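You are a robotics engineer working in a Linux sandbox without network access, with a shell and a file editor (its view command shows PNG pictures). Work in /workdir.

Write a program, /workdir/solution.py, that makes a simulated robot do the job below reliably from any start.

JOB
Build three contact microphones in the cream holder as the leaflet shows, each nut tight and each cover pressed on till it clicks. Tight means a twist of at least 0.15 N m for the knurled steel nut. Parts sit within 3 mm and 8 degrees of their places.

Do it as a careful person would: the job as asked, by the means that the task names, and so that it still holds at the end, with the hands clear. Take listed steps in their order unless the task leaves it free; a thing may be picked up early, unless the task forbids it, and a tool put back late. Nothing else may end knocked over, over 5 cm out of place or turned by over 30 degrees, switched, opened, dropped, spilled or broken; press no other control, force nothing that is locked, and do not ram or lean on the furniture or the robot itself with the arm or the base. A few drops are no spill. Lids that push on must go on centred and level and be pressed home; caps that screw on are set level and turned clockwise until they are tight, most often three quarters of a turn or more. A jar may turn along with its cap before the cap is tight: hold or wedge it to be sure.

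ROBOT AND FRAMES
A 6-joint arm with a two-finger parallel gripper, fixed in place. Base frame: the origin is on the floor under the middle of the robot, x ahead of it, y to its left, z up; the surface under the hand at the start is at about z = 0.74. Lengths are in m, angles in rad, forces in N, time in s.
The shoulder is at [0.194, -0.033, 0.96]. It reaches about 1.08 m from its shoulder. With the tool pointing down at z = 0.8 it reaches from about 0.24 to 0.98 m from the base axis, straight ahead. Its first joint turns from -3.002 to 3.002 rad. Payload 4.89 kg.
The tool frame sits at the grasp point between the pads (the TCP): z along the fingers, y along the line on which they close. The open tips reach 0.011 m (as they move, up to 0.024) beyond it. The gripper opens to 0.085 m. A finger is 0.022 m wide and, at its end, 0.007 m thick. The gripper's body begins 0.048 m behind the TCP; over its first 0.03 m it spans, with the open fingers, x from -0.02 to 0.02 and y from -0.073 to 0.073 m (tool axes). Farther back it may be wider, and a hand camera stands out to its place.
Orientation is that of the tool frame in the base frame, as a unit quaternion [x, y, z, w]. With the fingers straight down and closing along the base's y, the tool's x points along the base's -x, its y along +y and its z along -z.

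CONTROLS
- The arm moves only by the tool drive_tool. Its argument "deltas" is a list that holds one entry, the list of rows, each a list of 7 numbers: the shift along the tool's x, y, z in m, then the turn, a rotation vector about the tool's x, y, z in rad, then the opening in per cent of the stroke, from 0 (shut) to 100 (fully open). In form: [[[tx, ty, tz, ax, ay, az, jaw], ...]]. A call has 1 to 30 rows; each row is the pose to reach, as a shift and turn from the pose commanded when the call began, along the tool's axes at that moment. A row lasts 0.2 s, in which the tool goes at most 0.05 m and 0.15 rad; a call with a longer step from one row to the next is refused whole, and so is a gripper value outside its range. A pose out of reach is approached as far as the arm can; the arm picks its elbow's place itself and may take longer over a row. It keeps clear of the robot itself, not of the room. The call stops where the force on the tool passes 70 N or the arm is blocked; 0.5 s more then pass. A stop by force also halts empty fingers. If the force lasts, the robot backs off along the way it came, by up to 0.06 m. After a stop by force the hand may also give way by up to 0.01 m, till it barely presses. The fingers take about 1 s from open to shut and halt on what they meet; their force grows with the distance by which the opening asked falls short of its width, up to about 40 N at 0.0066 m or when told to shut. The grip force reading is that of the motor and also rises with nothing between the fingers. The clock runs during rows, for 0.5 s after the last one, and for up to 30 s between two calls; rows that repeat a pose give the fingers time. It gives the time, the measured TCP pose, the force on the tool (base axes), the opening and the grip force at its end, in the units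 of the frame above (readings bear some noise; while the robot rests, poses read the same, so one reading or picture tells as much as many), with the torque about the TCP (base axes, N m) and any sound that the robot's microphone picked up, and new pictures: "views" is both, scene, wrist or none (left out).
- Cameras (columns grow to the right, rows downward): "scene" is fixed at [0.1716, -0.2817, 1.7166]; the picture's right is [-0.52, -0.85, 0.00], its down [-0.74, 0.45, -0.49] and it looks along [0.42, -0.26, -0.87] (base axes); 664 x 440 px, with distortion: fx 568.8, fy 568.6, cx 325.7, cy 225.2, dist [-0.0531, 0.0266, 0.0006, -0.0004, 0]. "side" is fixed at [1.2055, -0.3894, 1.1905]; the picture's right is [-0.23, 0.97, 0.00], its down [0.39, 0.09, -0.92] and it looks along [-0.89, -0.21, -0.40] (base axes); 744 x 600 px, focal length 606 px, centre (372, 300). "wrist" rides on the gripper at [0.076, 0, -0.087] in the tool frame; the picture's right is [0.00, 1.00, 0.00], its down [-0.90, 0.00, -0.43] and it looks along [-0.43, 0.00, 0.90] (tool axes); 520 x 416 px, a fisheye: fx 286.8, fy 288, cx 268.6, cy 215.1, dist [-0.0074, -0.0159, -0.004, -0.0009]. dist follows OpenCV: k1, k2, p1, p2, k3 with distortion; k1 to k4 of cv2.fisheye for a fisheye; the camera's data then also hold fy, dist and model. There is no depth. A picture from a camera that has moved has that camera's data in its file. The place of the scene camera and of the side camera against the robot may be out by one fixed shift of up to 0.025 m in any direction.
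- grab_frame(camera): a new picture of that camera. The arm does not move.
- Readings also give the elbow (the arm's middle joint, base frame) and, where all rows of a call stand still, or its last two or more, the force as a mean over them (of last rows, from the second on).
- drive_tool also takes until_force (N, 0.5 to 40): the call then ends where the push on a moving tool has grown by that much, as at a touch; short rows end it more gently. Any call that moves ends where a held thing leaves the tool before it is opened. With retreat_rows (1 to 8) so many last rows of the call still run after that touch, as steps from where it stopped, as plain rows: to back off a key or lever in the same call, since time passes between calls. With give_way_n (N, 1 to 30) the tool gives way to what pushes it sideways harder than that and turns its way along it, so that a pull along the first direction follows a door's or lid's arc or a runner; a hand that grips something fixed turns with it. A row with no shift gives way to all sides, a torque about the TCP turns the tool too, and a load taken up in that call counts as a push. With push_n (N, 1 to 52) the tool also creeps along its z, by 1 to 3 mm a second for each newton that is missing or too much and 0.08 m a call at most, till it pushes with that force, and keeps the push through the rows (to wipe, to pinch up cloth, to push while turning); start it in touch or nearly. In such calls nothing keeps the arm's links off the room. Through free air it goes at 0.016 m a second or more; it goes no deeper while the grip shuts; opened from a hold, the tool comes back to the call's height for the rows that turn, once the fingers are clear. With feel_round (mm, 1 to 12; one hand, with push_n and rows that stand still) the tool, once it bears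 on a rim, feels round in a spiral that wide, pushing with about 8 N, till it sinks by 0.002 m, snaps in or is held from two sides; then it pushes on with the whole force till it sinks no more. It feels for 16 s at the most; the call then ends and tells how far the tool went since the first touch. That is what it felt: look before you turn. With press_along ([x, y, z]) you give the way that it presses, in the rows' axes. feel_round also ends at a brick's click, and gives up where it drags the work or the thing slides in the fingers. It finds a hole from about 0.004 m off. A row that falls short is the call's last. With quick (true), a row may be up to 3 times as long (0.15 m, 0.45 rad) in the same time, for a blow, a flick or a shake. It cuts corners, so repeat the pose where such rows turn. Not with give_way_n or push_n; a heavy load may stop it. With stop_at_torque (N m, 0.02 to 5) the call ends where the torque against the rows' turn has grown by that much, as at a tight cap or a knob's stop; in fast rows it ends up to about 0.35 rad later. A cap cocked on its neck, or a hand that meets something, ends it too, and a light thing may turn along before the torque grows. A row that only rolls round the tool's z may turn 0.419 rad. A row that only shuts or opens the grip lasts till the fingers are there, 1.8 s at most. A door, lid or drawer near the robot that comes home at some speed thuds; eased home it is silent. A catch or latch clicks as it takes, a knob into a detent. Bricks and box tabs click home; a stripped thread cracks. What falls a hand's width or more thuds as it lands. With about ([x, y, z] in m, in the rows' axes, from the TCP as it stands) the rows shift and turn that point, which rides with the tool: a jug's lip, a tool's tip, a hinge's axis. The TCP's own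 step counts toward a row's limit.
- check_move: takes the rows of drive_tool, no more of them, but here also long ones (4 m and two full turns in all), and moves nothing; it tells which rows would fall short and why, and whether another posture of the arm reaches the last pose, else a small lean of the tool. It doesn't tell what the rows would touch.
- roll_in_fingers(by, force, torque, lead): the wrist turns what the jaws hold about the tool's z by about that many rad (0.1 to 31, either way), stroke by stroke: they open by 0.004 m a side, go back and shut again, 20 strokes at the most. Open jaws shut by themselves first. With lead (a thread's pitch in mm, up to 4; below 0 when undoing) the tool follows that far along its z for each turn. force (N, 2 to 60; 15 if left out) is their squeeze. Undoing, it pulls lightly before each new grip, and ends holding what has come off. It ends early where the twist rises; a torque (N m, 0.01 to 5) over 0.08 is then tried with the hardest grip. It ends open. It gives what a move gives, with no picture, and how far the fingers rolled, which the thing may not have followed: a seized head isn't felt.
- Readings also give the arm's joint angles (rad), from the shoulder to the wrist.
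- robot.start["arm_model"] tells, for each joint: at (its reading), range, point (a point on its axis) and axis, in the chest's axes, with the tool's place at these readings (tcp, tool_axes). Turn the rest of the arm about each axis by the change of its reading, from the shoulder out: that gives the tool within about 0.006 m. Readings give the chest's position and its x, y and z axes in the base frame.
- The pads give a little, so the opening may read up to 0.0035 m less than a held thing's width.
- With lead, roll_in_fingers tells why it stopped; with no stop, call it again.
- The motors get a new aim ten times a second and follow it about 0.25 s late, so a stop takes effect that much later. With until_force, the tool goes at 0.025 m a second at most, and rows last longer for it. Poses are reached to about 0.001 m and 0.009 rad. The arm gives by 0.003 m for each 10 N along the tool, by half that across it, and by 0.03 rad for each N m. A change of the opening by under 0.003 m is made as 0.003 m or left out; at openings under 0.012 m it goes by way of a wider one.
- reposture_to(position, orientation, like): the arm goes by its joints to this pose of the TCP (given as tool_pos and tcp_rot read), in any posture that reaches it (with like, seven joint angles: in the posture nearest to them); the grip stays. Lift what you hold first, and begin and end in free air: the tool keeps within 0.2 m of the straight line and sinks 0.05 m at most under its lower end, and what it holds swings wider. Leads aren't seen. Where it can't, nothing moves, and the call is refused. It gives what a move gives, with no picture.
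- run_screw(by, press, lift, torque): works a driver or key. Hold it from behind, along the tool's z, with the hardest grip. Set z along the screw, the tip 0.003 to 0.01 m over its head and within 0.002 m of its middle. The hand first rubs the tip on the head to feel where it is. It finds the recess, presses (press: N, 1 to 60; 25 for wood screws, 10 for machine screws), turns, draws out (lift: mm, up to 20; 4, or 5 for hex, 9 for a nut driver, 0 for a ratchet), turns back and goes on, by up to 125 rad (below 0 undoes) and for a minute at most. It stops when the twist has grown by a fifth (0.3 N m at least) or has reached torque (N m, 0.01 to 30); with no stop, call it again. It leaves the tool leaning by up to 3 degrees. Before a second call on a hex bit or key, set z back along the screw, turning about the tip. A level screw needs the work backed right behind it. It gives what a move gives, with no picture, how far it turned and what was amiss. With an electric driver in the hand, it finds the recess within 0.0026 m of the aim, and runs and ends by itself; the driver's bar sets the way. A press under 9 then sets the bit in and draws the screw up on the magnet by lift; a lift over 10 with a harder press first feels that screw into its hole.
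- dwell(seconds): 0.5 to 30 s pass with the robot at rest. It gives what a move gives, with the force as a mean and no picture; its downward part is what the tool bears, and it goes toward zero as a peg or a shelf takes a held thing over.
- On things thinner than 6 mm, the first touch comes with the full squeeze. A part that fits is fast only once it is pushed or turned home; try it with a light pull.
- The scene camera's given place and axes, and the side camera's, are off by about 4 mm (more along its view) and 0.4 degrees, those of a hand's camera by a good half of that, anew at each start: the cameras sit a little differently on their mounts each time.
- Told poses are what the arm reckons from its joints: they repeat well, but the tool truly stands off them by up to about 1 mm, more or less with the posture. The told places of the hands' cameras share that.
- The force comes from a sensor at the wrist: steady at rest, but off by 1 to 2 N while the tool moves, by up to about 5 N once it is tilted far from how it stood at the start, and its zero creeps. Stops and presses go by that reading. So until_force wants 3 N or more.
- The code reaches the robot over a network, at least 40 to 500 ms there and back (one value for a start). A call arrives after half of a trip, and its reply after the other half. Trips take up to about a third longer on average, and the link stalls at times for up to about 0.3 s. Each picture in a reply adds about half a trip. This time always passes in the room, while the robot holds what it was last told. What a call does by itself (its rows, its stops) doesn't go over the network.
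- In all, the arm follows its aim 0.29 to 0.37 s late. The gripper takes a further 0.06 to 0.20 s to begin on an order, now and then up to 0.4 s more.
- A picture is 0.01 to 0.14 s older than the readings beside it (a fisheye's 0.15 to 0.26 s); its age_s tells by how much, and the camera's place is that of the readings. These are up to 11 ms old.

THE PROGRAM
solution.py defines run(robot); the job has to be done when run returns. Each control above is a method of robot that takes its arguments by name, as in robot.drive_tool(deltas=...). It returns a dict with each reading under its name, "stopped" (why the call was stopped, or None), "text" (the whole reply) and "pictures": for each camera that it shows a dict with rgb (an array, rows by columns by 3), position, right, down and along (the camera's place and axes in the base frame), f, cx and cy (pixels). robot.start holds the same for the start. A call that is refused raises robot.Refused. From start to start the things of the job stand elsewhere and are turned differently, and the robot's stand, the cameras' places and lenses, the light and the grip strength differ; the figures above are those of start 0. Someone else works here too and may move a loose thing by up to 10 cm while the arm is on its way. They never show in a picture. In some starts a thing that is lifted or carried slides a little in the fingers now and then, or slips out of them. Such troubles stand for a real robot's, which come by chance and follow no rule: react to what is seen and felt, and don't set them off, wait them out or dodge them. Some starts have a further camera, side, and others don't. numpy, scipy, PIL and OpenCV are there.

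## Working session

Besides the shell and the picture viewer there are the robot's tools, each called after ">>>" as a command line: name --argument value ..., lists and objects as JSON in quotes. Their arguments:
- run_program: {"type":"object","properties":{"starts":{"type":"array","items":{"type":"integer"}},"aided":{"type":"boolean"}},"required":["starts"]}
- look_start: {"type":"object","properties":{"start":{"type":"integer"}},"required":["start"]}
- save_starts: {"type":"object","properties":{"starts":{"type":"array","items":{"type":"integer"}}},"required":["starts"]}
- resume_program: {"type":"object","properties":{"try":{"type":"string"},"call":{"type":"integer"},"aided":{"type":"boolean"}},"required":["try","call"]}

Start 0 reads:
clock: 0.0
tool_pos: [0.0822, -0.4668, 1.0501]
tcp_rot: [0.0, 1.0, 0.0, 0.0]
force: [0.0, 0.0, 0.0]
wrist_torque: [0.0, 0.0, 0.0]
grip_width: 0.0852
grasp_force: 0.0
joint angles: [-1.813, -0.079, 0.0, 1.887, 1.808, 1.571, -1.813]
elbow: [0.075, 0.0309, 1.3841]
chest position: [0.0, 0.0, 0.9599]
chest axes: [[1.0, 0.0, 0.0], [0.0, 1.0, 0.0], [0.0, 0.0, 1.0]]
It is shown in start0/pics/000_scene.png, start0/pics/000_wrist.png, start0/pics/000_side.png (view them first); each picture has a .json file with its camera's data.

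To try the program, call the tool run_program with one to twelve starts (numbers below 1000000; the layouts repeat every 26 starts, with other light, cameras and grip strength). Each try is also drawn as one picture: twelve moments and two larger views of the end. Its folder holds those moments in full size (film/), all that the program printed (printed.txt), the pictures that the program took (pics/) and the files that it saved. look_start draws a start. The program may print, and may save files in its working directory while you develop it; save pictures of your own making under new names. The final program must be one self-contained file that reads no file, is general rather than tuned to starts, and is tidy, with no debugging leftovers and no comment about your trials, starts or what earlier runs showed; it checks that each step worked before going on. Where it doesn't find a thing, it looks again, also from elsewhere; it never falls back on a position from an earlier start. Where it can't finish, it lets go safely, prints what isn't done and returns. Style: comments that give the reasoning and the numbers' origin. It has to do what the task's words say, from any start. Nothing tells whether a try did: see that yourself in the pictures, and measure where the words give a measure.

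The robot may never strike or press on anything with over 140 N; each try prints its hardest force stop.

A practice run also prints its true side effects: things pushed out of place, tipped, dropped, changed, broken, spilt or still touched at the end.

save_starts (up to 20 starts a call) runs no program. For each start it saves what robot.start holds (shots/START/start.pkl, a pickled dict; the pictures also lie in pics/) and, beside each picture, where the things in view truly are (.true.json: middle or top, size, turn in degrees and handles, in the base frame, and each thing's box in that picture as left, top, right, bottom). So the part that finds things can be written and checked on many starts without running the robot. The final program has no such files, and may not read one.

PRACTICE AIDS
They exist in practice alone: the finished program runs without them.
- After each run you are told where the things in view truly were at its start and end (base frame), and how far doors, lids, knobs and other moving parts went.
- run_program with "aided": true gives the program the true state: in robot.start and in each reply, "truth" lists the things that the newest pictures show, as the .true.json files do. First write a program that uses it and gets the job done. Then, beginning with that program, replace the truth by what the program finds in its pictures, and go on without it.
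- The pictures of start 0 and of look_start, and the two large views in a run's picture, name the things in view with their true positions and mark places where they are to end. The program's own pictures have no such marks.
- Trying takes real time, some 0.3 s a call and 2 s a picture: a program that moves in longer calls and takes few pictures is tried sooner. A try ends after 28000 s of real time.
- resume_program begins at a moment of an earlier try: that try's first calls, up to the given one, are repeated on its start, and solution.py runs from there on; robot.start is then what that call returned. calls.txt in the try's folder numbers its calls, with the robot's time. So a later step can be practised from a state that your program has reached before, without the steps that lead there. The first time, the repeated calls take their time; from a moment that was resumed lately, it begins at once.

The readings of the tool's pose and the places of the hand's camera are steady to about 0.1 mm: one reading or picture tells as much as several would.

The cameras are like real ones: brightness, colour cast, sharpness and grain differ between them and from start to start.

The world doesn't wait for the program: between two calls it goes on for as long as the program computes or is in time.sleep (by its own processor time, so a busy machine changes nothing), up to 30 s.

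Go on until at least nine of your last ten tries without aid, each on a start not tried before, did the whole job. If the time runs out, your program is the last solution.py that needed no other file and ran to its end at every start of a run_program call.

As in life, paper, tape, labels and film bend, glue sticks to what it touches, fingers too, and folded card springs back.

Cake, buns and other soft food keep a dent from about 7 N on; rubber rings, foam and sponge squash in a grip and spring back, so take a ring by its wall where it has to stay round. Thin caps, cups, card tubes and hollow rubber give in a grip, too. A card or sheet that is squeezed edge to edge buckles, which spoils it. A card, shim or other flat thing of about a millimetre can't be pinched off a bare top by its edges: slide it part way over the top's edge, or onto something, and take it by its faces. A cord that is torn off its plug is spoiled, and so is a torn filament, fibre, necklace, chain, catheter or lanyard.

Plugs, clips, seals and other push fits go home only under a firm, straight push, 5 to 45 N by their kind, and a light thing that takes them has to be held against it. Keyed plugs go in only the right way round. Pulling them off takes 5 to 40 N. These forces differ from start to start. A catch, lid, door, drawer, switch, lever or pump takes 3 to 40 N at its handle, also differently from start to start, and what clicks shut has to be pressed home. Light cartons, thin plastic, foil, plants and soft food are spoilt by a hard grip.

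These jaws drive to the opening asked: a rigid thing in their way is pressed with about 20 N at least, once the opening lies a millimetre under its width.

```bash
cd /workdir; ls -laR . | head -60; cat start0/pics/*.json; nproc; free -g; python3 -V; pip list 2>/dev/null
```

```text
.:
total 16
drwxr-xr-x  4 agent agent 4096 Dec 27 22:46 .
drwxr-xr-x 22 root  root  4096 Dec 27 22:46 ..
drwxr-xr-x  2 agent agent 4096 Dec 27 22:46 pics
drwxr-xr-x  3 agent agent 4096 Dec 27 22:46 start0

./pics:
total 8
drwxr-xr-x 2 agent agent 4096 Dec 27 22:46 .
drwxr-xr-x 4 agent agent 4096 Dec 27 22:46 ..

./start0:
total 12
drwxr-xr-x 3 agent agent 4096 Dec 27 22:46 .
drwxr-xr-x 4 agent agent 4096 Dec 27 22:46 ..
drwxr-xr-x 2 agent agent 4096 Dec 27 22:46 pics

./start0/pics:
total 1368
drwxr-xr-x 2 agent agent   4096 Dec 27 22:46 .
drwxr-xr-x 3 agent agent   4096 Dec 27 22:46 ..
-rw-r--r-- 1 agent agent    278 Jan  1  1970 000_scene.json
-rw-r--r-- 1 agent agent 410568 Jan  1  1970 000_scene.png
-rw-r--r-- 1 agent agent    198 Jan  1  1970 000_side.json
-rw-r--r-- 1 agent agent 638971 Jan  1  1970 000_side.png
-rw-r--r-- 1 agent agent    275 Jan  1  1970 000_wrist.json
-rw-r--r-- 1 agent agent 326431 Jan  1  1970 000_wrist.png
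{"position": [0.1716, -0.2817, 1.7166], "right": [-0.5218, -0.8531, 0.0], "down": [-0.7437, 0.4549, -0.4898], "along": [0.4179, -0.2556, -0.8718], "f": 568.8, "cx": 325.7, "cy": 225.2, "fy": 568.6, "dist": [-0.0531, 0.0266, 0.0006, -0.0004, 0], "model": "radial", "age_s": 0.03}{"position": [1.2055, -0.3894, 1.1905], "right": [-0.2259, 0.9742, 0.0], "down": [0.386, 0.0895, -0.9182], "along": [-0.8944, -0.2074, -0.3962], "f": 605.9, "cx": 372.0, "cy": 300.0, "age_s": 0.046}{"position": [0.0066, -0.4663, 1.1373], "right": [0.0002, 1.0, -0.0008], "down": [0.9028, 0.0002, 0.4299], "along": [0.4299, -0.0009, -0.9028], "f": 286.8, "cx": 268.6, "cy": 215.1, "fy": 288.0, "dist": [-0.0074, -0.0159, -0.004, -0.0009], "model": "fisheye", "age_s": 0.182}2
               total        used        free      shared  buff/cache   available
Mem:               3           0           3           0           0           3
Swap:              0           0           0
Python 3.13.15
```

View /workdir/start0/pics/000_scene.png

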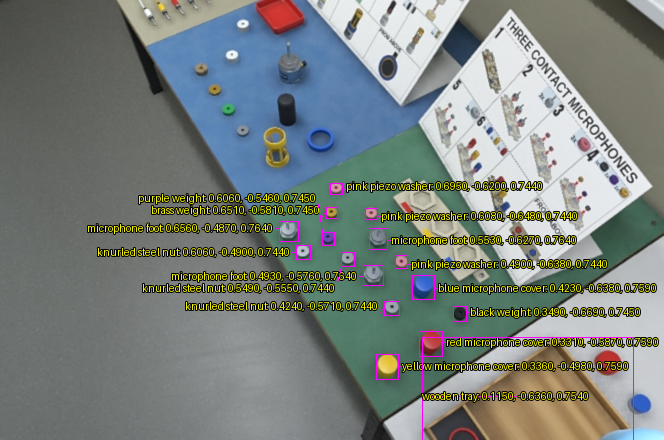

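View /workdir/start0/pics/000_wrist.png

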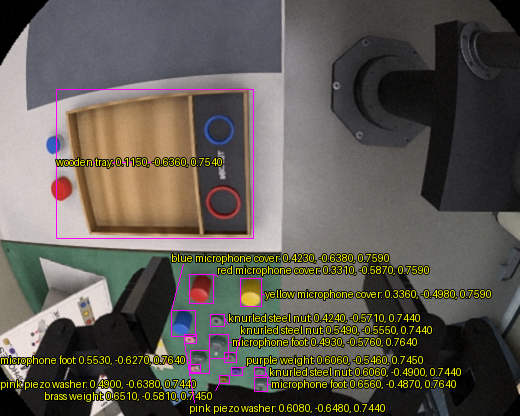

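View /workdir/start0/pics/000_side.png

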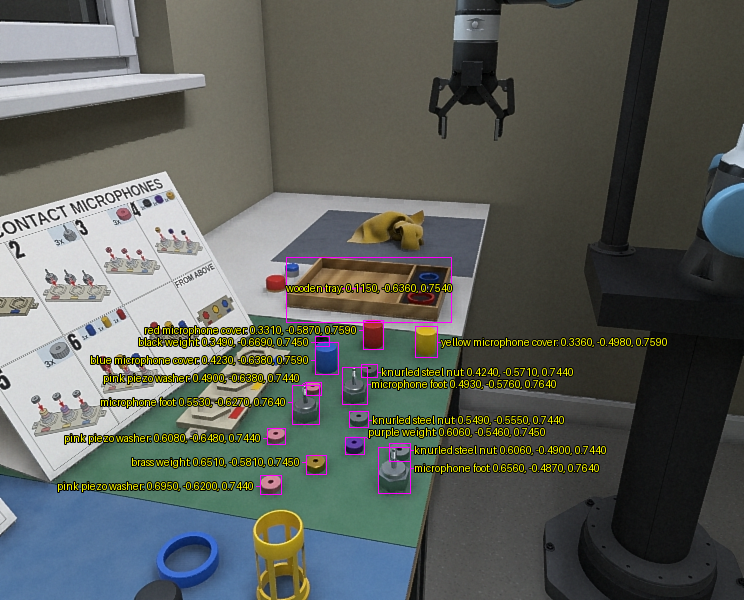

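>>> save_starts --starts '[0,1,2,3,4,5,6,7,8,9,10,11,12,13,14,15,16,17,18,19]'

```text
shots/0: start.pkl, pics/000_scene.true.json, pics/000_wrist.true.json, pics/000_side.true.json
shots/1: start.pkl, pics/000_scene.true.json, pics/000_wrist.true.json, pics/000_side.true.json
shots/2: start.pkl, pics/000_scene.true.json, pics/000_wrist.true.json, pics/000_side.true.json
shots/3: start.pkl, pics/000_scene.true.json, pics/000_wrist.true.json, pics/000_side.true.json
shots/4: start.pkl, pics/000_scene.true.json, pics/000_wrist.true.json, pics/000_side.true.json
shots/5: start.pkl, pics/000_scene.true.json, pics/000_wrist.true.json, pics/000_side.true.json
shots/6: start.pkl, pics/000_scene.true.json, pics/000_wrist.true.json, pics/000_side.true.json
shots/7: start.pkl, pics/000_scene.true.json, pics/000_wrist.true.json, pics/000_side.true.json
shots/8: start.pkl, pics/000_scene.true.json, pics/000_wrist.true.json, pics/000_side.true.json
shots/9: start.pkl, pics/000_scene.true.json, pics/000_wrist.true.json, pics/000_side.true.json
shots/10: start.pkl, pics/000_scene.true.json, pics/000_wrist.true.json, pics/000_side.true.json
shots/11: start.pkl, pics/000_scene.true.json, pics/000_wrist.true.json, pics/000_side.true.json
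shots/12: start.pkl, pics/000_scene.true.json, pics/000_wrist.true.json, pics/000_side.true.json
shots/13: start.pkl, pics/000_scene.true.json, pics/000_wrist.true.json, pics/000_side.true.json
shots/14: start.pkl, pics/000_scene.true.json, pics/000_wrist.true.json, pics/000_side.true.json
shots/15: start.pkl, pics/000_scene.true.json, pics/000_wrist.true.json, pics/000_side.true.json
shots/16: start.pkl, pics/000_scene.true.json, pics/000_wrist.true.json, pics/000_side.true.json
shots/17: start.pkl, pics/000_scene.true.json, pics/000_wrist.true.json, pics/000_side.true.json
shots/18: start.pkl, pics/000_scene.true.json, pics/000_wrist.true.json, pics/000_side.true.json
shots/19: start.pkl, pics/000_scene.true.json, pics/000_wrist.true.json, pics/000_side.true.json
```

>>> save_starts --starts '[20,21,22,23,24,25,26,27,28,29,30,31,52,53]'

```text
shots/20: start.pkl, pics/000_scene.true.json, pics/000_wrist.true.json, pics/000_side.true.json
shots/21: start.pkl, pics/000_scene.true.json, pics/000_wrist.true.json, pics/000_side.true.json
shots/22: start.pkl, pics/000_scene.true.json, pics/000_wrist.true.json, pics/000_side.true.json
shots/23: start.pkl, pics/000_scene.true.json, pics/000_wrist.true.json, pics/000_side.true.json
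shots/24: start.pkl, pics/000_scene.true.json, pics/000_wrist.true.json, pics/000_side.true.json
shots/25: start.pkl, pics/000_scene.true.json, pics/000_wrist.true.json, pics/000_side.true.json
shots/26: start.pkl, pics/000_scene.true.json, pics/000_wrist.true.json, pics/000_side.true.json
shots/27: start.pkl, pics/000_scene.true.json, pics/000_wrist.true.json, pics/000_side.true.json
shots/28: start.pkl, pics/000_scene.true.json, pics/000_wrist.true.json, pics/000_side.true.json
shots/29: start.pkl, pics/000_scene.true.json, pics/000_wrist.true.json, pics/000_side.true.json
shots/30: start.pkl, pics/000_scene.true.json, pics/000_wrist.true.json, pics/000_side.true.json
shots/31: start.pkl, pics/000_scene.true.json, pics/000_wrist.true.json, pics/000_side.true.json
shots/52: start.pkl, pics/000_scene.true.json, pics/000_wrist.true.json, pics/000_side.true.json
shots/53: start.pkl, pics/000_scene.true.json, pics/000_wrist.true.json, pics/000_side.true.json
```

```bash
cd /workdir; ls -R shots/0; cat shots/0/pics/000_scene.true.json; echo; python3 -c "
import pickle
d=pickle.load(open('shots/0/start.pkl','rb'))
for k,v in d.items():
    if k=='pictures':
        for c,p in v.items(): print(c,{a:(b if a!='rgb' else b.shape) for a,b in p.items()})
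    else: print(k,':',v)
"; python3 -c "import cv2,scipy,numpy,PIL;print(cv2.__version__,scipy.__version__,numpy.__version__,PIL.__version__)"; python3 -c "import matplotlib" ; python3 -c "import torch"; which gcc g++ cc
```

```text
shots/0:
pics
start.pkl

shots/0/pics:
000_scene.json
000_scene.png
000_scene.true.json
000_side.json
000_side.png
000_side.true.json
000_wrist.json
000_wrist.png
000_wrist.true.json
{"time_s": 0.0, "things": [{"name": "microphone foot", "centre": [0.493, -0.576, 0.764], "size": [0.032, 0.037, 0.048], "yaw": 93.0, "tilt": 0, "foot_top_z": [0.74, 0.788], "box": [363, 265, 383, 285]}, {"name": "pink piezo washer", "centre": [0.49, -0.638, 0.744], "size": [0.023, 0.022, 0.008], "yaw": -24.0, "tilt": 0, "foot_top_z": [0.74, 0.748], "box": [395, 255, 407, 268]}, {"name": "brass weight", "centre": [0.651, -0.581, 0.745], "size": [0.023, 0.022, 0.01], "yaw": -177.0, "tilt": 0, "foot_top_z": [0.74, 0.75], "box": [326, 207, 337, 218]}, {"name": "microphone foot", "centre": [0.553, -0.627, 0.764], "size": [0.032, 0.037, 0.048], "yaw": 100.0, "tilt": 0, "foot_top_z": [0.74, 0.788], "box": [369, 228, 387, 249]}, {"name": "pink piezo washer", "centre": [0.695, -0.62, 0.744], "size": [0.023, 0.022, 0.008], "yaw": 63.0, "tilt": 0, "foot_top_z": [0.74, 0.748], "box": [330, 183, 342, 194]}, {"name": "purple weight", "centre": [0.606, -0.546, 0.745], "size": [0.023, 0.022, 0.01], "yaw": -93.0, "tilt": 0, "foot_top_z": [0.74, 0.75], "box": [322, 232, 334, 245]}, {"name": "microphone foot", "centre": [0.656, -0.487, 0.764], "size": [0.032, 0.037, 0.048], "yaw": 86.0, "tilt": 0, "foot_top_z": [0.74, 0.788], "box": [279, 221, 298, 241]}, {"name": "pink piezo washer", "centre": [0.608, -0.648, 0.744], "size": [0.023, 0.022, 0.008], "yaw": 113.0, "tilt": 0, "foot_top_z":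 [0.74, 0.748], "box": [365, 208, 377, 219]}, {"name": "black weight", "centre": [0.349, -0.669, 0.745], "size": [0.023, 0.022, 0.01], "yaw": 116.0, "tilt": 0, "foot_top_z": [0.74, 0.75], "box": [453, 306, 466, 321]}, {"name": "knurled steel nut", "centre": [0.549, -0.555, 0.744], "size": [0.025, 0.024, 0.009], "yaw": 160.0, "tilt": 0, "foot_top_z": [0.74, 0.749], "box": [341, 252, 354, 266]}, {"name": "red microphone cover", "centre": [0.331, -0.587, 0.759], "size": [0.033, 0.033, 0.038], "yaw": -56.0, "tilt": 0, "foot_top_z": [0.74, 0.778], "box": [419, 331, 442, 356]}, {"name": "knurled steel nut", "centre": [0.606, -0.49, 0.744], "size": [0.025, 0.024, 0.009], "yaw": -171.0, "tilt": 0, "foot_top_z": [0.74, 0.749], "box": [296, 245, 310, 259]}, {"name": "yellow microphone cover", "centre": [0.336, -0.498, 0.759], "size": [0.033, 0.033, 0.038], "yaw": -34.0, "tilt": 0, "foot_top_z": [0.74, 0.778], "box": [376, 354, 398, 379]}, {"name": "knurled steel nut", "centre": [0.424, -0.571, 0.744], "size": [0.025, 0.024, 0.009], "yaw": -146.0, "tilt": 0, "foot_top_z": [0.74, 0.749], "box": [384, 301, 399, 315]}, {"name": "blue microphone cover", "centre": [0.423, -0.638, 0.759], "size": [0.033, 0.033, 0.038], "yaw": -60.0, "tilt": 0, "foot_top_z": [0.74, 0.778], "box": [412, 275, 434, 299]}, {"name": "wooden tray", "centre": [0.115, -0.636, 0.754], "size": [0.212, 0.284, 0.028], "yaw": 180.0, "tilt": 0, "foot_top_z": [0.74, 0.768], "box": [422, 337, 633, 455]}]}
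stopped : None
text : clock: 0.0
tool_pos: [0.0822, -0.4668, 1.0501]
tcp_rot: [0.0, 1.0, 0.0, 0.0]
force: [0.0, 0.0, 0.0]
wrist_torque: [0.0, 0.0, 0.0]
grip_width: 0.0852
grasp_force: 0.0
joint angles: [-1.813, -0.079, 0.0, 1.887, 1.808, 1.571, -1.813]
elbow: [0.075, 0.0309, 1.3841]
chest position: [0.0, 0.0, 0.9599]
chest axes: [[1.0, 0.0, 0.0], [0.0, 1.0, 0.0], [0.0, 0.0, 1.0]]
clock : 0.0
tool_pos : [0.0822, -0.4668, 1.0501]
tcp_rot : [0.0, 1.0, 0.0, 0.0]
force : [0.0, 0.0, 0.0]
wrist_torque : [0.0, 0.0, 0.0]
grip_width : 0.0852
grasp_force : 0.0
joint angles : [-1.813, -0.079, 0.0, 1.887, 1.808, 1.571, -1.813]
elbow : [0.075, 0.0309, 1.3841]
chest position : [0.0, 0.0, 0.9599]
chest axes : [[1.0, 0.0, 0.0], [0.0, 1.0, 0.0], [0.0, 0.0, 1.0]]
scene {'position': array([ 0.1716, -0.2817,  1.7166]), 'right': array([-0.5218, -0.8531,  0.    ]), 'down': array([-0.7437,  0.4549, -0.4898]), 'along': array([ 0.4179, -0.2556, -0.8718]), 'f': 568.8, 'cx': 325.7, 'cy': 225.2, 'fy': 568.6, 'dist': array([-0.0531,  0.0266,  0.0006, -0.0004,  0.    ]), 'model': 'radial', 'age_s': 0.03, 'rgb': (440, 664, 3)}
wrist {'position': array([ 0.0066, -0.4663,  1.1373]), 'right': array([ 2.e-04,  1.e+00, -8.e-04]), 'down': array([9.028e-01, 2.000e-04, 4.299e-01]), 'along': array([ 4.299e-01, -9.000e-04, -9.028e-01]), 'f': 286.8, 'cx': 268.6, 'cy': 215.1, 'fy': 288.0, 'dist': array([-0.0074, -0.0159, -0.004 , -0.0009]), 'model': 'fisheye', 'age_s': 0.182, 'rgb': (416, 520, 3)}
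side {'position': array([ 1.2055, -0.3894,  1.1905]), 'right': array([-0.2259,  0.9742,  0.    ]), 'down': array([ 0.386 ,  0.0895, -0.9182]), 'along': array([-0.8944, -0.2074, -0.3962]), 'f': 605.9, 'cx': 372.0, 'cy': 300.0, 'age_s': 0.046, 'rgb': (600, 744, 3)}
arm_model : {'at': [-1.81427, -0.07924, 0.0, 1.886, 1.80746, 1.57045, -1.8134], 'range': [[-2.96706, 2.96706], [-1.65806, 1.95477], [0.0, 0.0], [0.03491, 2.86234], [-1.15192, 4.76475], [-2.96706, 2.96706], [-3.05433, 3.05433]], 'point': [[0.06, 0.0, 0.0], [0.1939, -0.0333, 0.0], [0.1939, -0.0333, 0.0], [0.0749, 0.031, 0.4237], [-0.017, -0.3389, 0.332], [0.1063, -0.3695, 0.332], [0.0822, -0.4667, 0.2321]], 'axis': [[0.0, 0.0, 1.0], [0.9705, -0.2411, 0.0], [0.0, 0.0, 0.0], [0.9705, -0.2411, 0.0], [-0.9705, 0.2411, 0.0], [0.2411, 0.9705, -0.0007], [0.0001, -0.0007, -1.0]], 'slides': [False, False, False, False, False, False, False], 'tcp': [0.0822, -0.4668, 0.0901], 'tool_axes': [[-1.0, 0.0008, -0.0002], [0.0008, 1.0, -0.0007], [0.0001, -0.0007, -1.0]]}
4.12.0 1.16.1 2.3.5 12.3.0Traceback (most recent call last):
  File "<string>", line 1, in <module>
    import matplotlib
ModuleNotFoundError: No module named 'matplotlib'
Traceback (most recent call last):
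  File "<string>", line 1, in <module>
    import torch
ModuleNotFoundError: No module named 'torch'
which: no gcc in (/usr/local/sbin:/usr/local/bin:/usr/sbin:/usr/bin:/sbin:/bin)
which: no g++ in (/usr/local/sbin:/usr/local/bin:/usr/sbin:/usr/bin:/sbin:/bin)
which: no cc in (/usr/local/sbin:/usr/local/bin:/usr/sbin:/usr/bin:/sbin:/bin)
```

```bash
cd /workdir; mkdir -p tmp; python3 -c "
import cv2,numpy as np
for n in (0,1):
  ims=[cv2.imread(f'shots/{i}/pics/000_scene.png') for i in range(n*9,n*9+9)]
  print([i.shape for i in ims])
  ims=[cv2.resize(i,(664,440)) for i in ims]
  cv2.imwrite(f'tmp/m{n}.png',np.vstack([np.hstack(ims[r*3:r*3+3]) for r in range(3)]))
"
```

```text
[(440, 664, 3), (440, 664, 3), (440, 664, 3), (440, 664, 3), (440, 664, 3), (440, 664, 3), (440, 664, 3), (440, 664, 3), (440, 664, 3)]
[(440, 664, 3), (440, 664, 3), (440, 664, 3), (440, 664, 3), (440, 664, 3), (440, 664, 3), (440, 664, 3), (440, 664, 3), (440, 664, 3)]
```

View /workdir/tmp/m0.png

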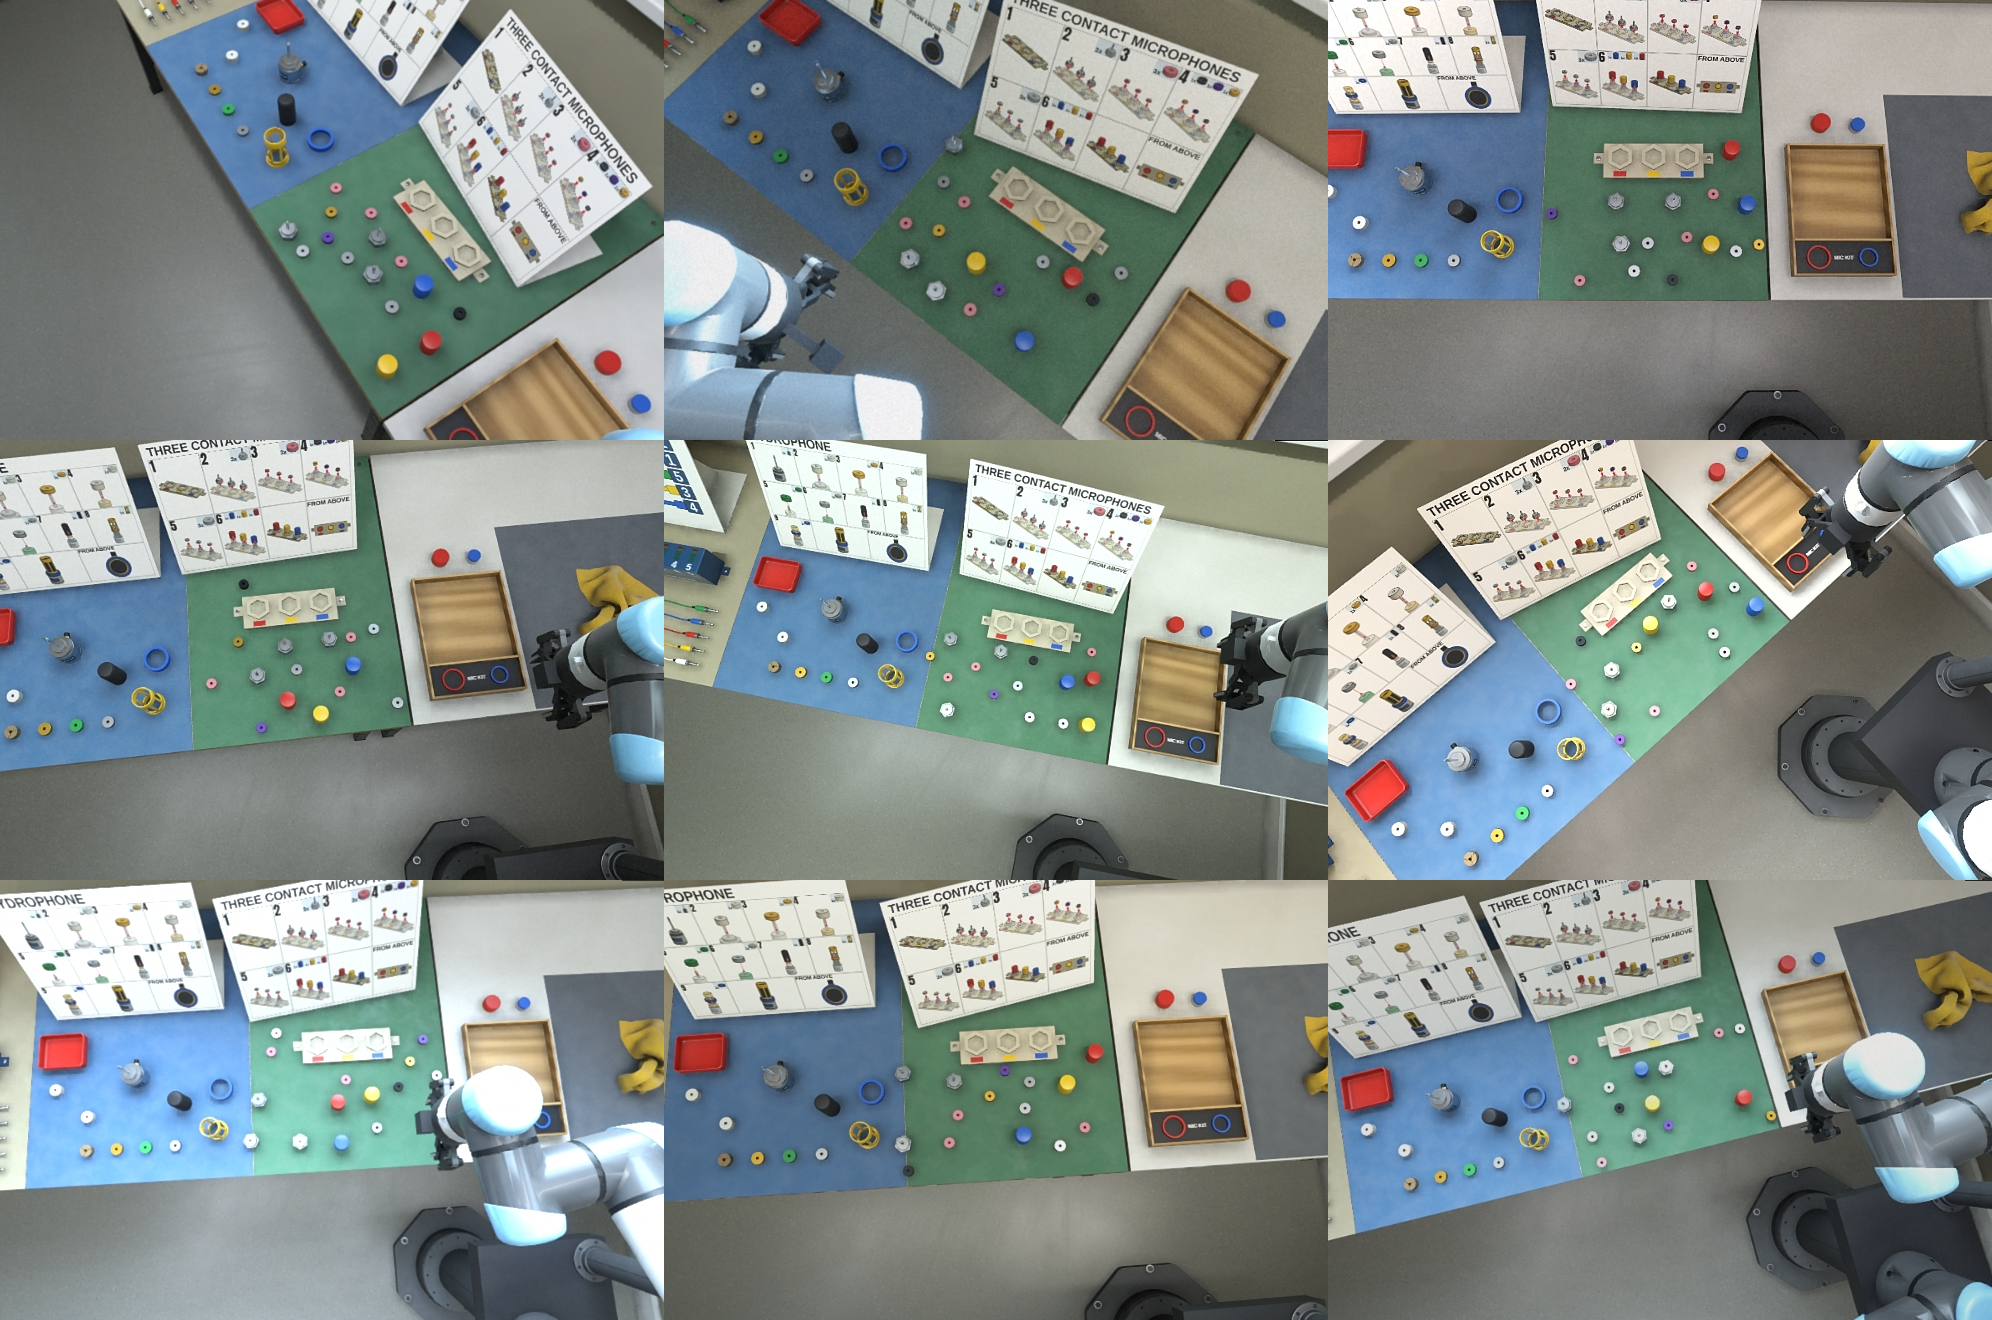

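View /workdir/tmp/m1.png

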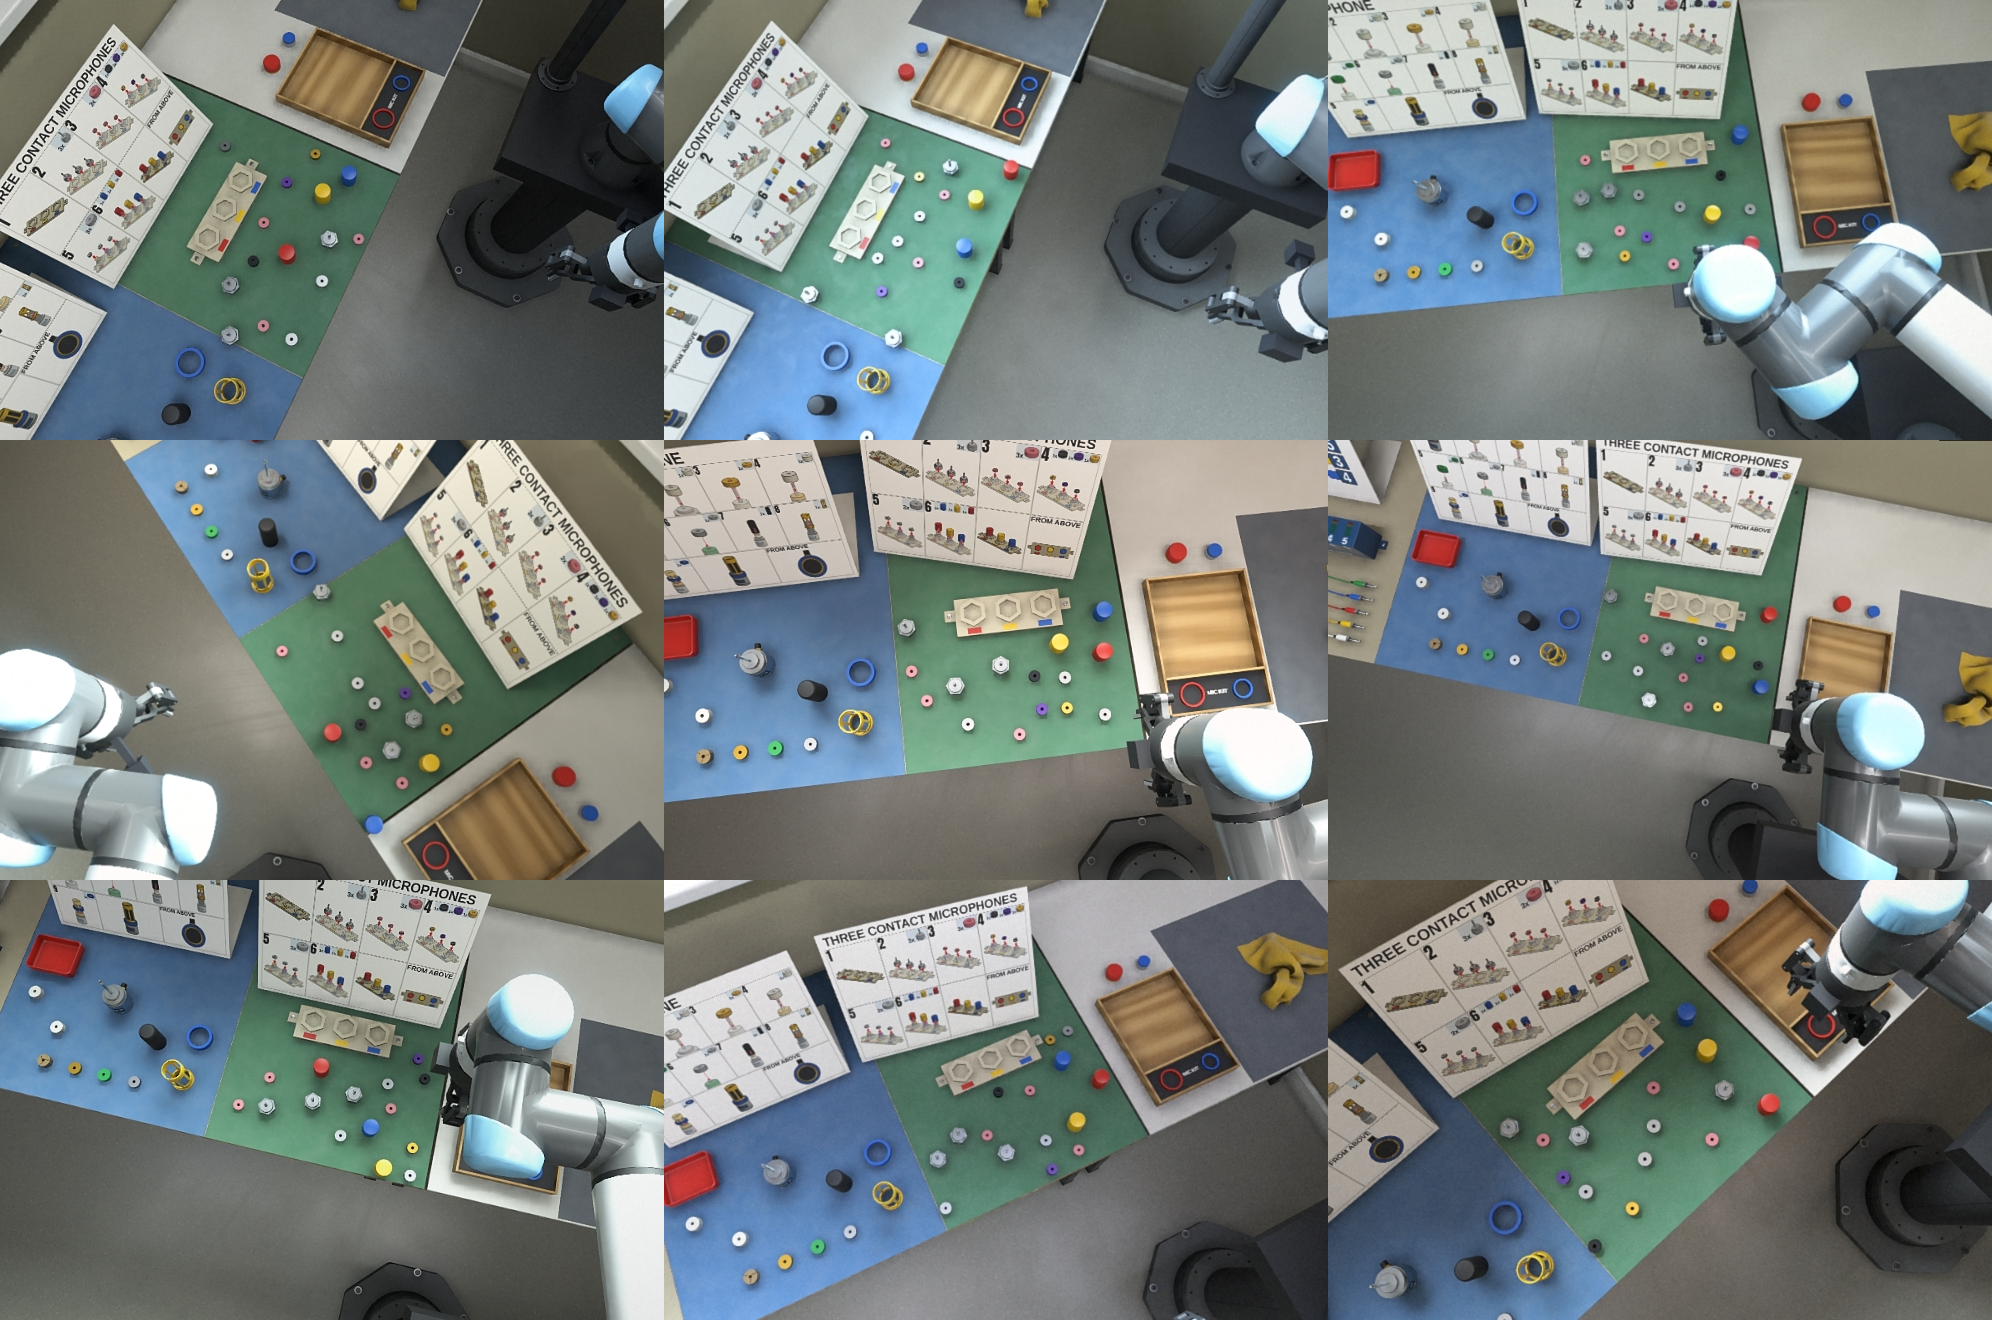

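```bash
cd /workdir; python3 -c "
import pickle,json,numpy as np,glob
names=set()
for i in list(range(32))+[52,53]:
    d=pickle.load(open(f'shots/{i}/start.pkl','rb'))
    T={}
    for c in ('scene','wrist','side'):
        for t in json.load(open(f'shots/{i}/pics/000_{c}.true.json'))['things']:
            T[(t['name'],tuple(t['centre']))]=t; names.add(t['name'])
    P=np.array([t['centre'] for t in T.values() if any(k in t['name'] for k in ('microphone','piezo','weight','steel nut'))])
    tray=[ (t['centre'],t['yaw']) for t in T.values() if 'wooden tray' in t['name']]
    print(i,d['tool_pos'],d['tcp_rot'],len(P),P.min(0),P.max(0),tray,list(d['pictures']),d['chest position'][2],d['joint angles'])
print(names)
"
python3 -c "
import cv2
a=cv2.imread('shots/1/pics/000_scene.png')[0:220,300:610]
b=cv2.imread('shots/9/pics/000_scene.png')[20:300,0:220]
cv2.imwrite('tmp/a.png',cv2.resize(a,None,fx=5,fy=5,interpolation=cv2.INTER_CUBIC))
import numpy as np
ims=[cv2.resize(cv2.imread(f'shots/{i}/pics/000_side.png'),(620,500)) for i in range(9)]
cv2.imwrite(f'tmp/m0.png',np.vstack([np.hstack(ims[r*3:r*3+3]) for r in range(3)]))
"
```

```text
0 [0.0822, -0.4668, 1.0501] [0.0, 1.0, 0.0, 0.0] 15 [ 0.331 -0.669  0.744] [ 0.695 -0.487  0.764] [([0.115, -0.636, 0.754], 180.0)] ['scene', 'wrist', 'side'] 0.9599 [-1.813, -0.079, 0.0, 1.887, 1.808, 1.571, -1.813]
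1 [0.4824, -0.398, 1.0605] [0.0, 1.0, 0.0, 0.0] 15 [ 0.181 -0.798  0.744] [ 0.584 -0.551  0.764] [] ['scene', 'wrist', 'side'] 0.9599 [-0.988, 0.188, 0.0, 1.574, 1.765, 1.571, -0.988]
2 [0.5856, -0.1957, 0.9842] [-0.001, 1.0, 0.0, -0.001] 15 [ 0.187 -0.814  0.744] [ 0.623 -0.536  0.764] [] ['scene', 'wrist', 'side'] 0.96 [-0.597, 0.197, 0.0, 1.768, 1.963, 1.573, -0.599]
3 [0.103, -0.5021, 1.0239] [0.0, 1.0, 0.0, 0.0] 15 [ 0.294 -0.867  0.744] [ 0.696 -0.527  0.764] [([0.115, -0.686, 0.754], 180.0)] ['scene', 'wrist', 'side'] 0.96 [-1.754, 0.028, 0.0, 1.85, 1.88, 1.571, -1.754]
4 [0.0249, -0.6401, 1.0542] [0.0, 1.0, 0.0, 0.0] 15 [ 0.184 -0.718  0.744] [ 0.598 -0.504  0.764] [([-0.035, -0.636, 0.754], 180.0)] ['scene', 'wrist', 'side'] 0.96 [-1.836, 0.337, 0.0, 1.401, 1.737, 1.571, -1.836]
5 [0.067, -0.5393, 1.0494] [0.0, 1.0, 0.0, 0.0] 15 [ 0.112 -0.78   0.744] [ 0.539 -0.544  0.764] [([-0.085, -0.686, 0.754], 180.0)] ['scene', 'wrist', 'side'] 0.9599 [-1.81, 0.096, 0.0, 1.71, 1.808, 1.571, -1.808]
6 [0.2816, -0.4575, 0.9883] [0.0, 1.0, 0.0, 0.0] 15 [ 0.197 -0.735  0.744] [ 0.645 -0.459  0.764] [([0.015, -0.586, 0.754], 180.0)] ['scene', 'wrist', 'side'] 0.9602 [-1.386, 0.07, 0.0, 1.904, 1.974, 1.571, -1.386]
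7 [0.4419, -0.0816, 1.0597] [0.0, 1.0, 0.0, 0.0] 15 [ 0.27  -0.758  0.744] [ 0.698 -0.528  0.764] [] ['scene', 'wrist', 'side'] 0.96 [-0.56, -0.286, 0.0, 2.026, 1.74, 1.571, -0.56]
8 [0.2473, -0.4282, 0.9863] [0.0, 1.0, 0.0, -0.001] 15 [ 0.235 -0.672  0.744] [ 0.697 -0.419  0.764] [([0.065, -0.586, 0.754], 180.0)] ['scene', 'wrist', 'side'] 0.96 [-1.449, -0.028, 0.0, 2.009, 1.981, 1.573, -1.449]
9 [0.4325, -0.0483, 0.983] [-0.001, 1.0, 0.0, 0.0] 15 [ 0.307 -0.775  0.744] [ 0.735 -0.416  0.764] [] ['scene', 'wrist', 'side'] 0.9598 [-0.492, -0.271, 0.0, 2.218, 1.948, 1.571, -0.494]
10 [0.5536, -0.0879, 1.0816] [0.0, 1.0, 0.0, 0.0] 15 [ 0.297 -0.838  0.744] [ 0.737 -0.536  0.764] [] ['scene', 'wrist', 'side'] 0.9599 [-0.447, -0.01, 0.0, 1.738, 1.728, 1.571, -0.447]
11 [0.4714, -0.3539, 0.9906] [0.0, 1.0, 0.0, 0.0] 15 [ 0.319 -0.713  0.744] [ 0.689 -0.438  0.764] [] ['scene', 'wrist', 'side'] 0.9599 [-0.96, 0.148, 0.0, 1.808, 1.957, 1.571, -0.96]
12 [0.5087, -0.2005, 1.0157] [-0.001, 1.0, -0.001, -0.001] 15 [ 0.178 -0.645  0.744] [ 0.63  -0.418  0.764] [] ['scene', 'wrist', 'side'] 0.9601 [-0.696, 0.005, 0.0, 1.897, 1.902, 1.573, -0.696]
13 [0.2582, -0.504, 1.0144] [0.0, 1.0, 0.001, 0.001] 15 [ 0.218 -0.785  0.744] [ 0.615 -0.547  0.764] [([0.015, -0.686, 0.754], 180.0)] ['scene', 'wrist', 'side'] 0.96 [-1.447, 0.126, 0.0, 1.77, 1.894, 1.569, -1.447]
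14 [0.2259, -0.4353, 1.0459] [0.0, 1.0, 0.0, 0.0] 15 [ 0.215 -0.712  0.744] [ 0.623 -0.445  0.764] [([0.015, -0.586, 0.754], 180.0)] ['scene', 'wrist', 'side'] 0.96 [-1.499, -0.08, 0.0, 1.897, 1.817, 1.571, -1.499]
15 [0.211, -0.596, 0.998] [0.0, 1.0, -0.001, 0.0] 15 [ 0.206 -0.718  0.744] [ 0.591 -0.466  0.764] [([0.015, -0.636, 0.754], 180.0)] ['scene', 'wrist', 'side'] 0.96 [-1.543, 0.307, 0.0, 1.59, 1.899, 1.571, -1.543]
16 [0.4331, -0.1469, 0.9911] [0.0, 1.0, 0.0, 0.0] 15 [ 0.259 -0.791  0.744] [ 0.68  -0.518  0.764] [] ['scene', 'wrist', 'side'] 0.9599 [-0.716, -0.206, 0.0, 2.15, 1.943, 1.571, -0.716]
17 [0.279, -0.5338, 1.0164] [0.0, 1.0, 0.0, 0.0] 15 [ 0.337 -0.771  0.744] [ 0.733 -0.492  0.764] [([0.115, -0.636, 0.754], 180.0)] ['scene', 'wrist', 'side'] 0.96 [-1.415, 0.208, 0.0, 1.669, 1.874, 1.571, -1.415]
18 [0.3441, -0.2828, 1.0767] [0.0, 1.0, 0.0, -0.001] 15 [ 0.24  -0.684  0.744] [ 0.672 -0.486  0.764] [] ['scene', 'wrist', 'side'] 0.9601 [-1.124, -0.264, 0.0, 1.965, 1.702, 1.571, -1.124]
19 [0.4623, -0.1583, 1.0551] [0.0, 1.0, 0.0, 0.0] 15 [ 0.175 -0.756  0.744] [ 0.583 -0.49   0.764] [] ['scene', 'wrist', 'side'] 0.9599 [-0.689, -0.171, 0.0, 1.951, 1.78, 1.571, -0.689]
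20 [0.5265, -0.1235, 0.9911] [0.0, 1.0, 0.0, 0.0] 15 [ 0.18  -0.723  0.744] [ 0.567 -0.48   0.764] [] ['scene', 'wrist', 'side'] 0.9599 [-0.541, 0.005, 0.0, 1.963, 1.969, 1.571, -0.539]
21 [0.5352, -0.2506, 0.9825] [0.0, 1.0, 0.001, -0.001] 15 [ 0.251 -0.782  0.744] [ 0.699 -0.53   0.764] [] ['scene', 'wrist', 'side'] 0.9602 [-0.738, 0.143, 0.0, 1.836, 1.979, 1.571, -0.738]
22 [-0.1145, -0.7669, 0.9976] [0.0, 1.0, 0.0, 0.0] 15 [ 0.209 -0.801  0.744] [ 0.638 -0.554  0.764] [] ['scene', 'wrist', 'side'] 0.96 [-1.965, 0.735, 0.0, 0.927, 1.662, 1.571, -1.965]
23 [0.2904, -0.4041, 0.9944] [0.0, 1.0, 0.001, 0.0] 15 [ 0.1   -0.687  0.744] [ 0.548 -0.484  0.764] [] ['scene', 'wrist', 'side'] 0.9599 [-1.344, -0.04, 0.0, 1.998, 1.957, 1.571, -1.344]
24 [0.2563, -0.5745, 0.9889] [0.0, 1.0, 0.0, 0.0] 15 [ 0.343 -0.762  0.744] [ 0.747 -0.447  0.764] [([0.115, -0.586, 0.754], 180.0)] ['scene', 'wrist', 'side'] 0.96 [-1.464, 0.297, 0.0, 1.627, 1.923, 1.571, -1.464]
25 [0.4371, -0.2086, 1.0312] [0.0, 1.0, 0.0, -0.002] 15 [ 0.228 -0.776  0.744] [ 0.643 -0.472  0.764] [] ['scene', 'wrist', 'side'] 0.96 [-0.82, -0.159, 0.0, 2.004, 1.843, 1.573, -0.82]
26 [0.4341, -0.4632, 1.0057] [-0.001, 1.0, 0.0, 0.0] 15 [ 0.331 -0.669  0.744] [ 0.695 -0.487  0.764] [([0.115, -0.636, 0.754], 180.0)] ['scene', 'wrist', 'side'] 0.9599 [-1.119, 0.257, 0.0, 1.634, 1.89, 1.571, -1.119]
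27 [0.2766, -0.3496, 1.0266] [-0.001, 1.0, -0.001, 0.0] 15 [ 0.181 -0.798  0.744] [ 0.584 -0.551  0.764] [] ['scene', 'wrist', 'side'] 0.96 [-1.347, -0.209, 0.0, 2.056, 1.848, 1.571, -1.349]
28 [0.1205, -0.4475, 1.028] [0.001, 1.0, 0.001, 0.0] 15 [ 0.187 -0.814  0.744] [ 0.623 -0.536  0.764] [([0.015, -0.686, 0.754], 180.0)] ['scene', 'wrist', 'side'] 0.9601 [-1.738, -0.103, 0.0, 1.965, 1.861, 1.571, -1.737]
29 [0.1293, -0.5883, 0.9926] [0.0, 1.0, 0.001, 0.001] 15 [ 0.294 -0.867  0.744] [ 0.696 -0.527  0.764] [([0.115, -0.686, 0.754], 180.0)] ['scene', 'wrist', 'side'] 0.9601 [-1.682, 0.26, 0.0, 1.663, 1.922, 1.569, -1.682]
30 [0.3645, -0.4243, 1.0515] [-0.001, 1.0, -0.001, 0.001] 15 [ 0.184 -0.718  0.744] [ 0.598 -0.504  0.764] [] ['scene', 'wrist', 'side'] 0.9602 [-1.208, 0.054, 0.0, 1.751, 1.806, 1.571, -1.21]
31 [0.0068, -0.5882, 1.0284] [0.0, 1.0, 0.0, -0.001] 15 [ 0.112 -0.78   0.744] [ 0.539 -0.544  0.764] [([-0.085, -0.686, 0.754], 180.0)] ['scene', 'wrist', 'side'] 0.9602 [-1.888, 0.23, 0.0, 1.607, 1.838, 1.571, -1.888]
52 [0.4284, -0.1053, 1.0517] [0.0, 1.0, 0.0, -0.001] 15 [ 0.331 -0.669  0.744] [ 0.695 -0.487  0.764] [] ['scene', 'wrist', 'side'] 0.96 [-0.635, -0.302, 0.0, 2.056, 1.754, 1.571, -0.635]
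53 [0.4098, -0.3591, 1.0715] [0.002, 1.0, -0.002, -0.002] 15 [ 0.181 -0.798  0.744] [ 0.584 -0.551  0.764] [] ['scene', 'wrist', 'side'] 0.96 [-1.066, -0.005, 0.0, 1.761, 1.758, 1.574, -1.063]
{'pink piezo washer', 'blue putty tin', 'yellow microphone cover', 'blue microphone cover', 'wooden tray', 'purple weight', 'yellow guard cage', 'red microphone cover', 'microphone foot', 'knurled steel nut', 'brass weight', 'black weight'}
```

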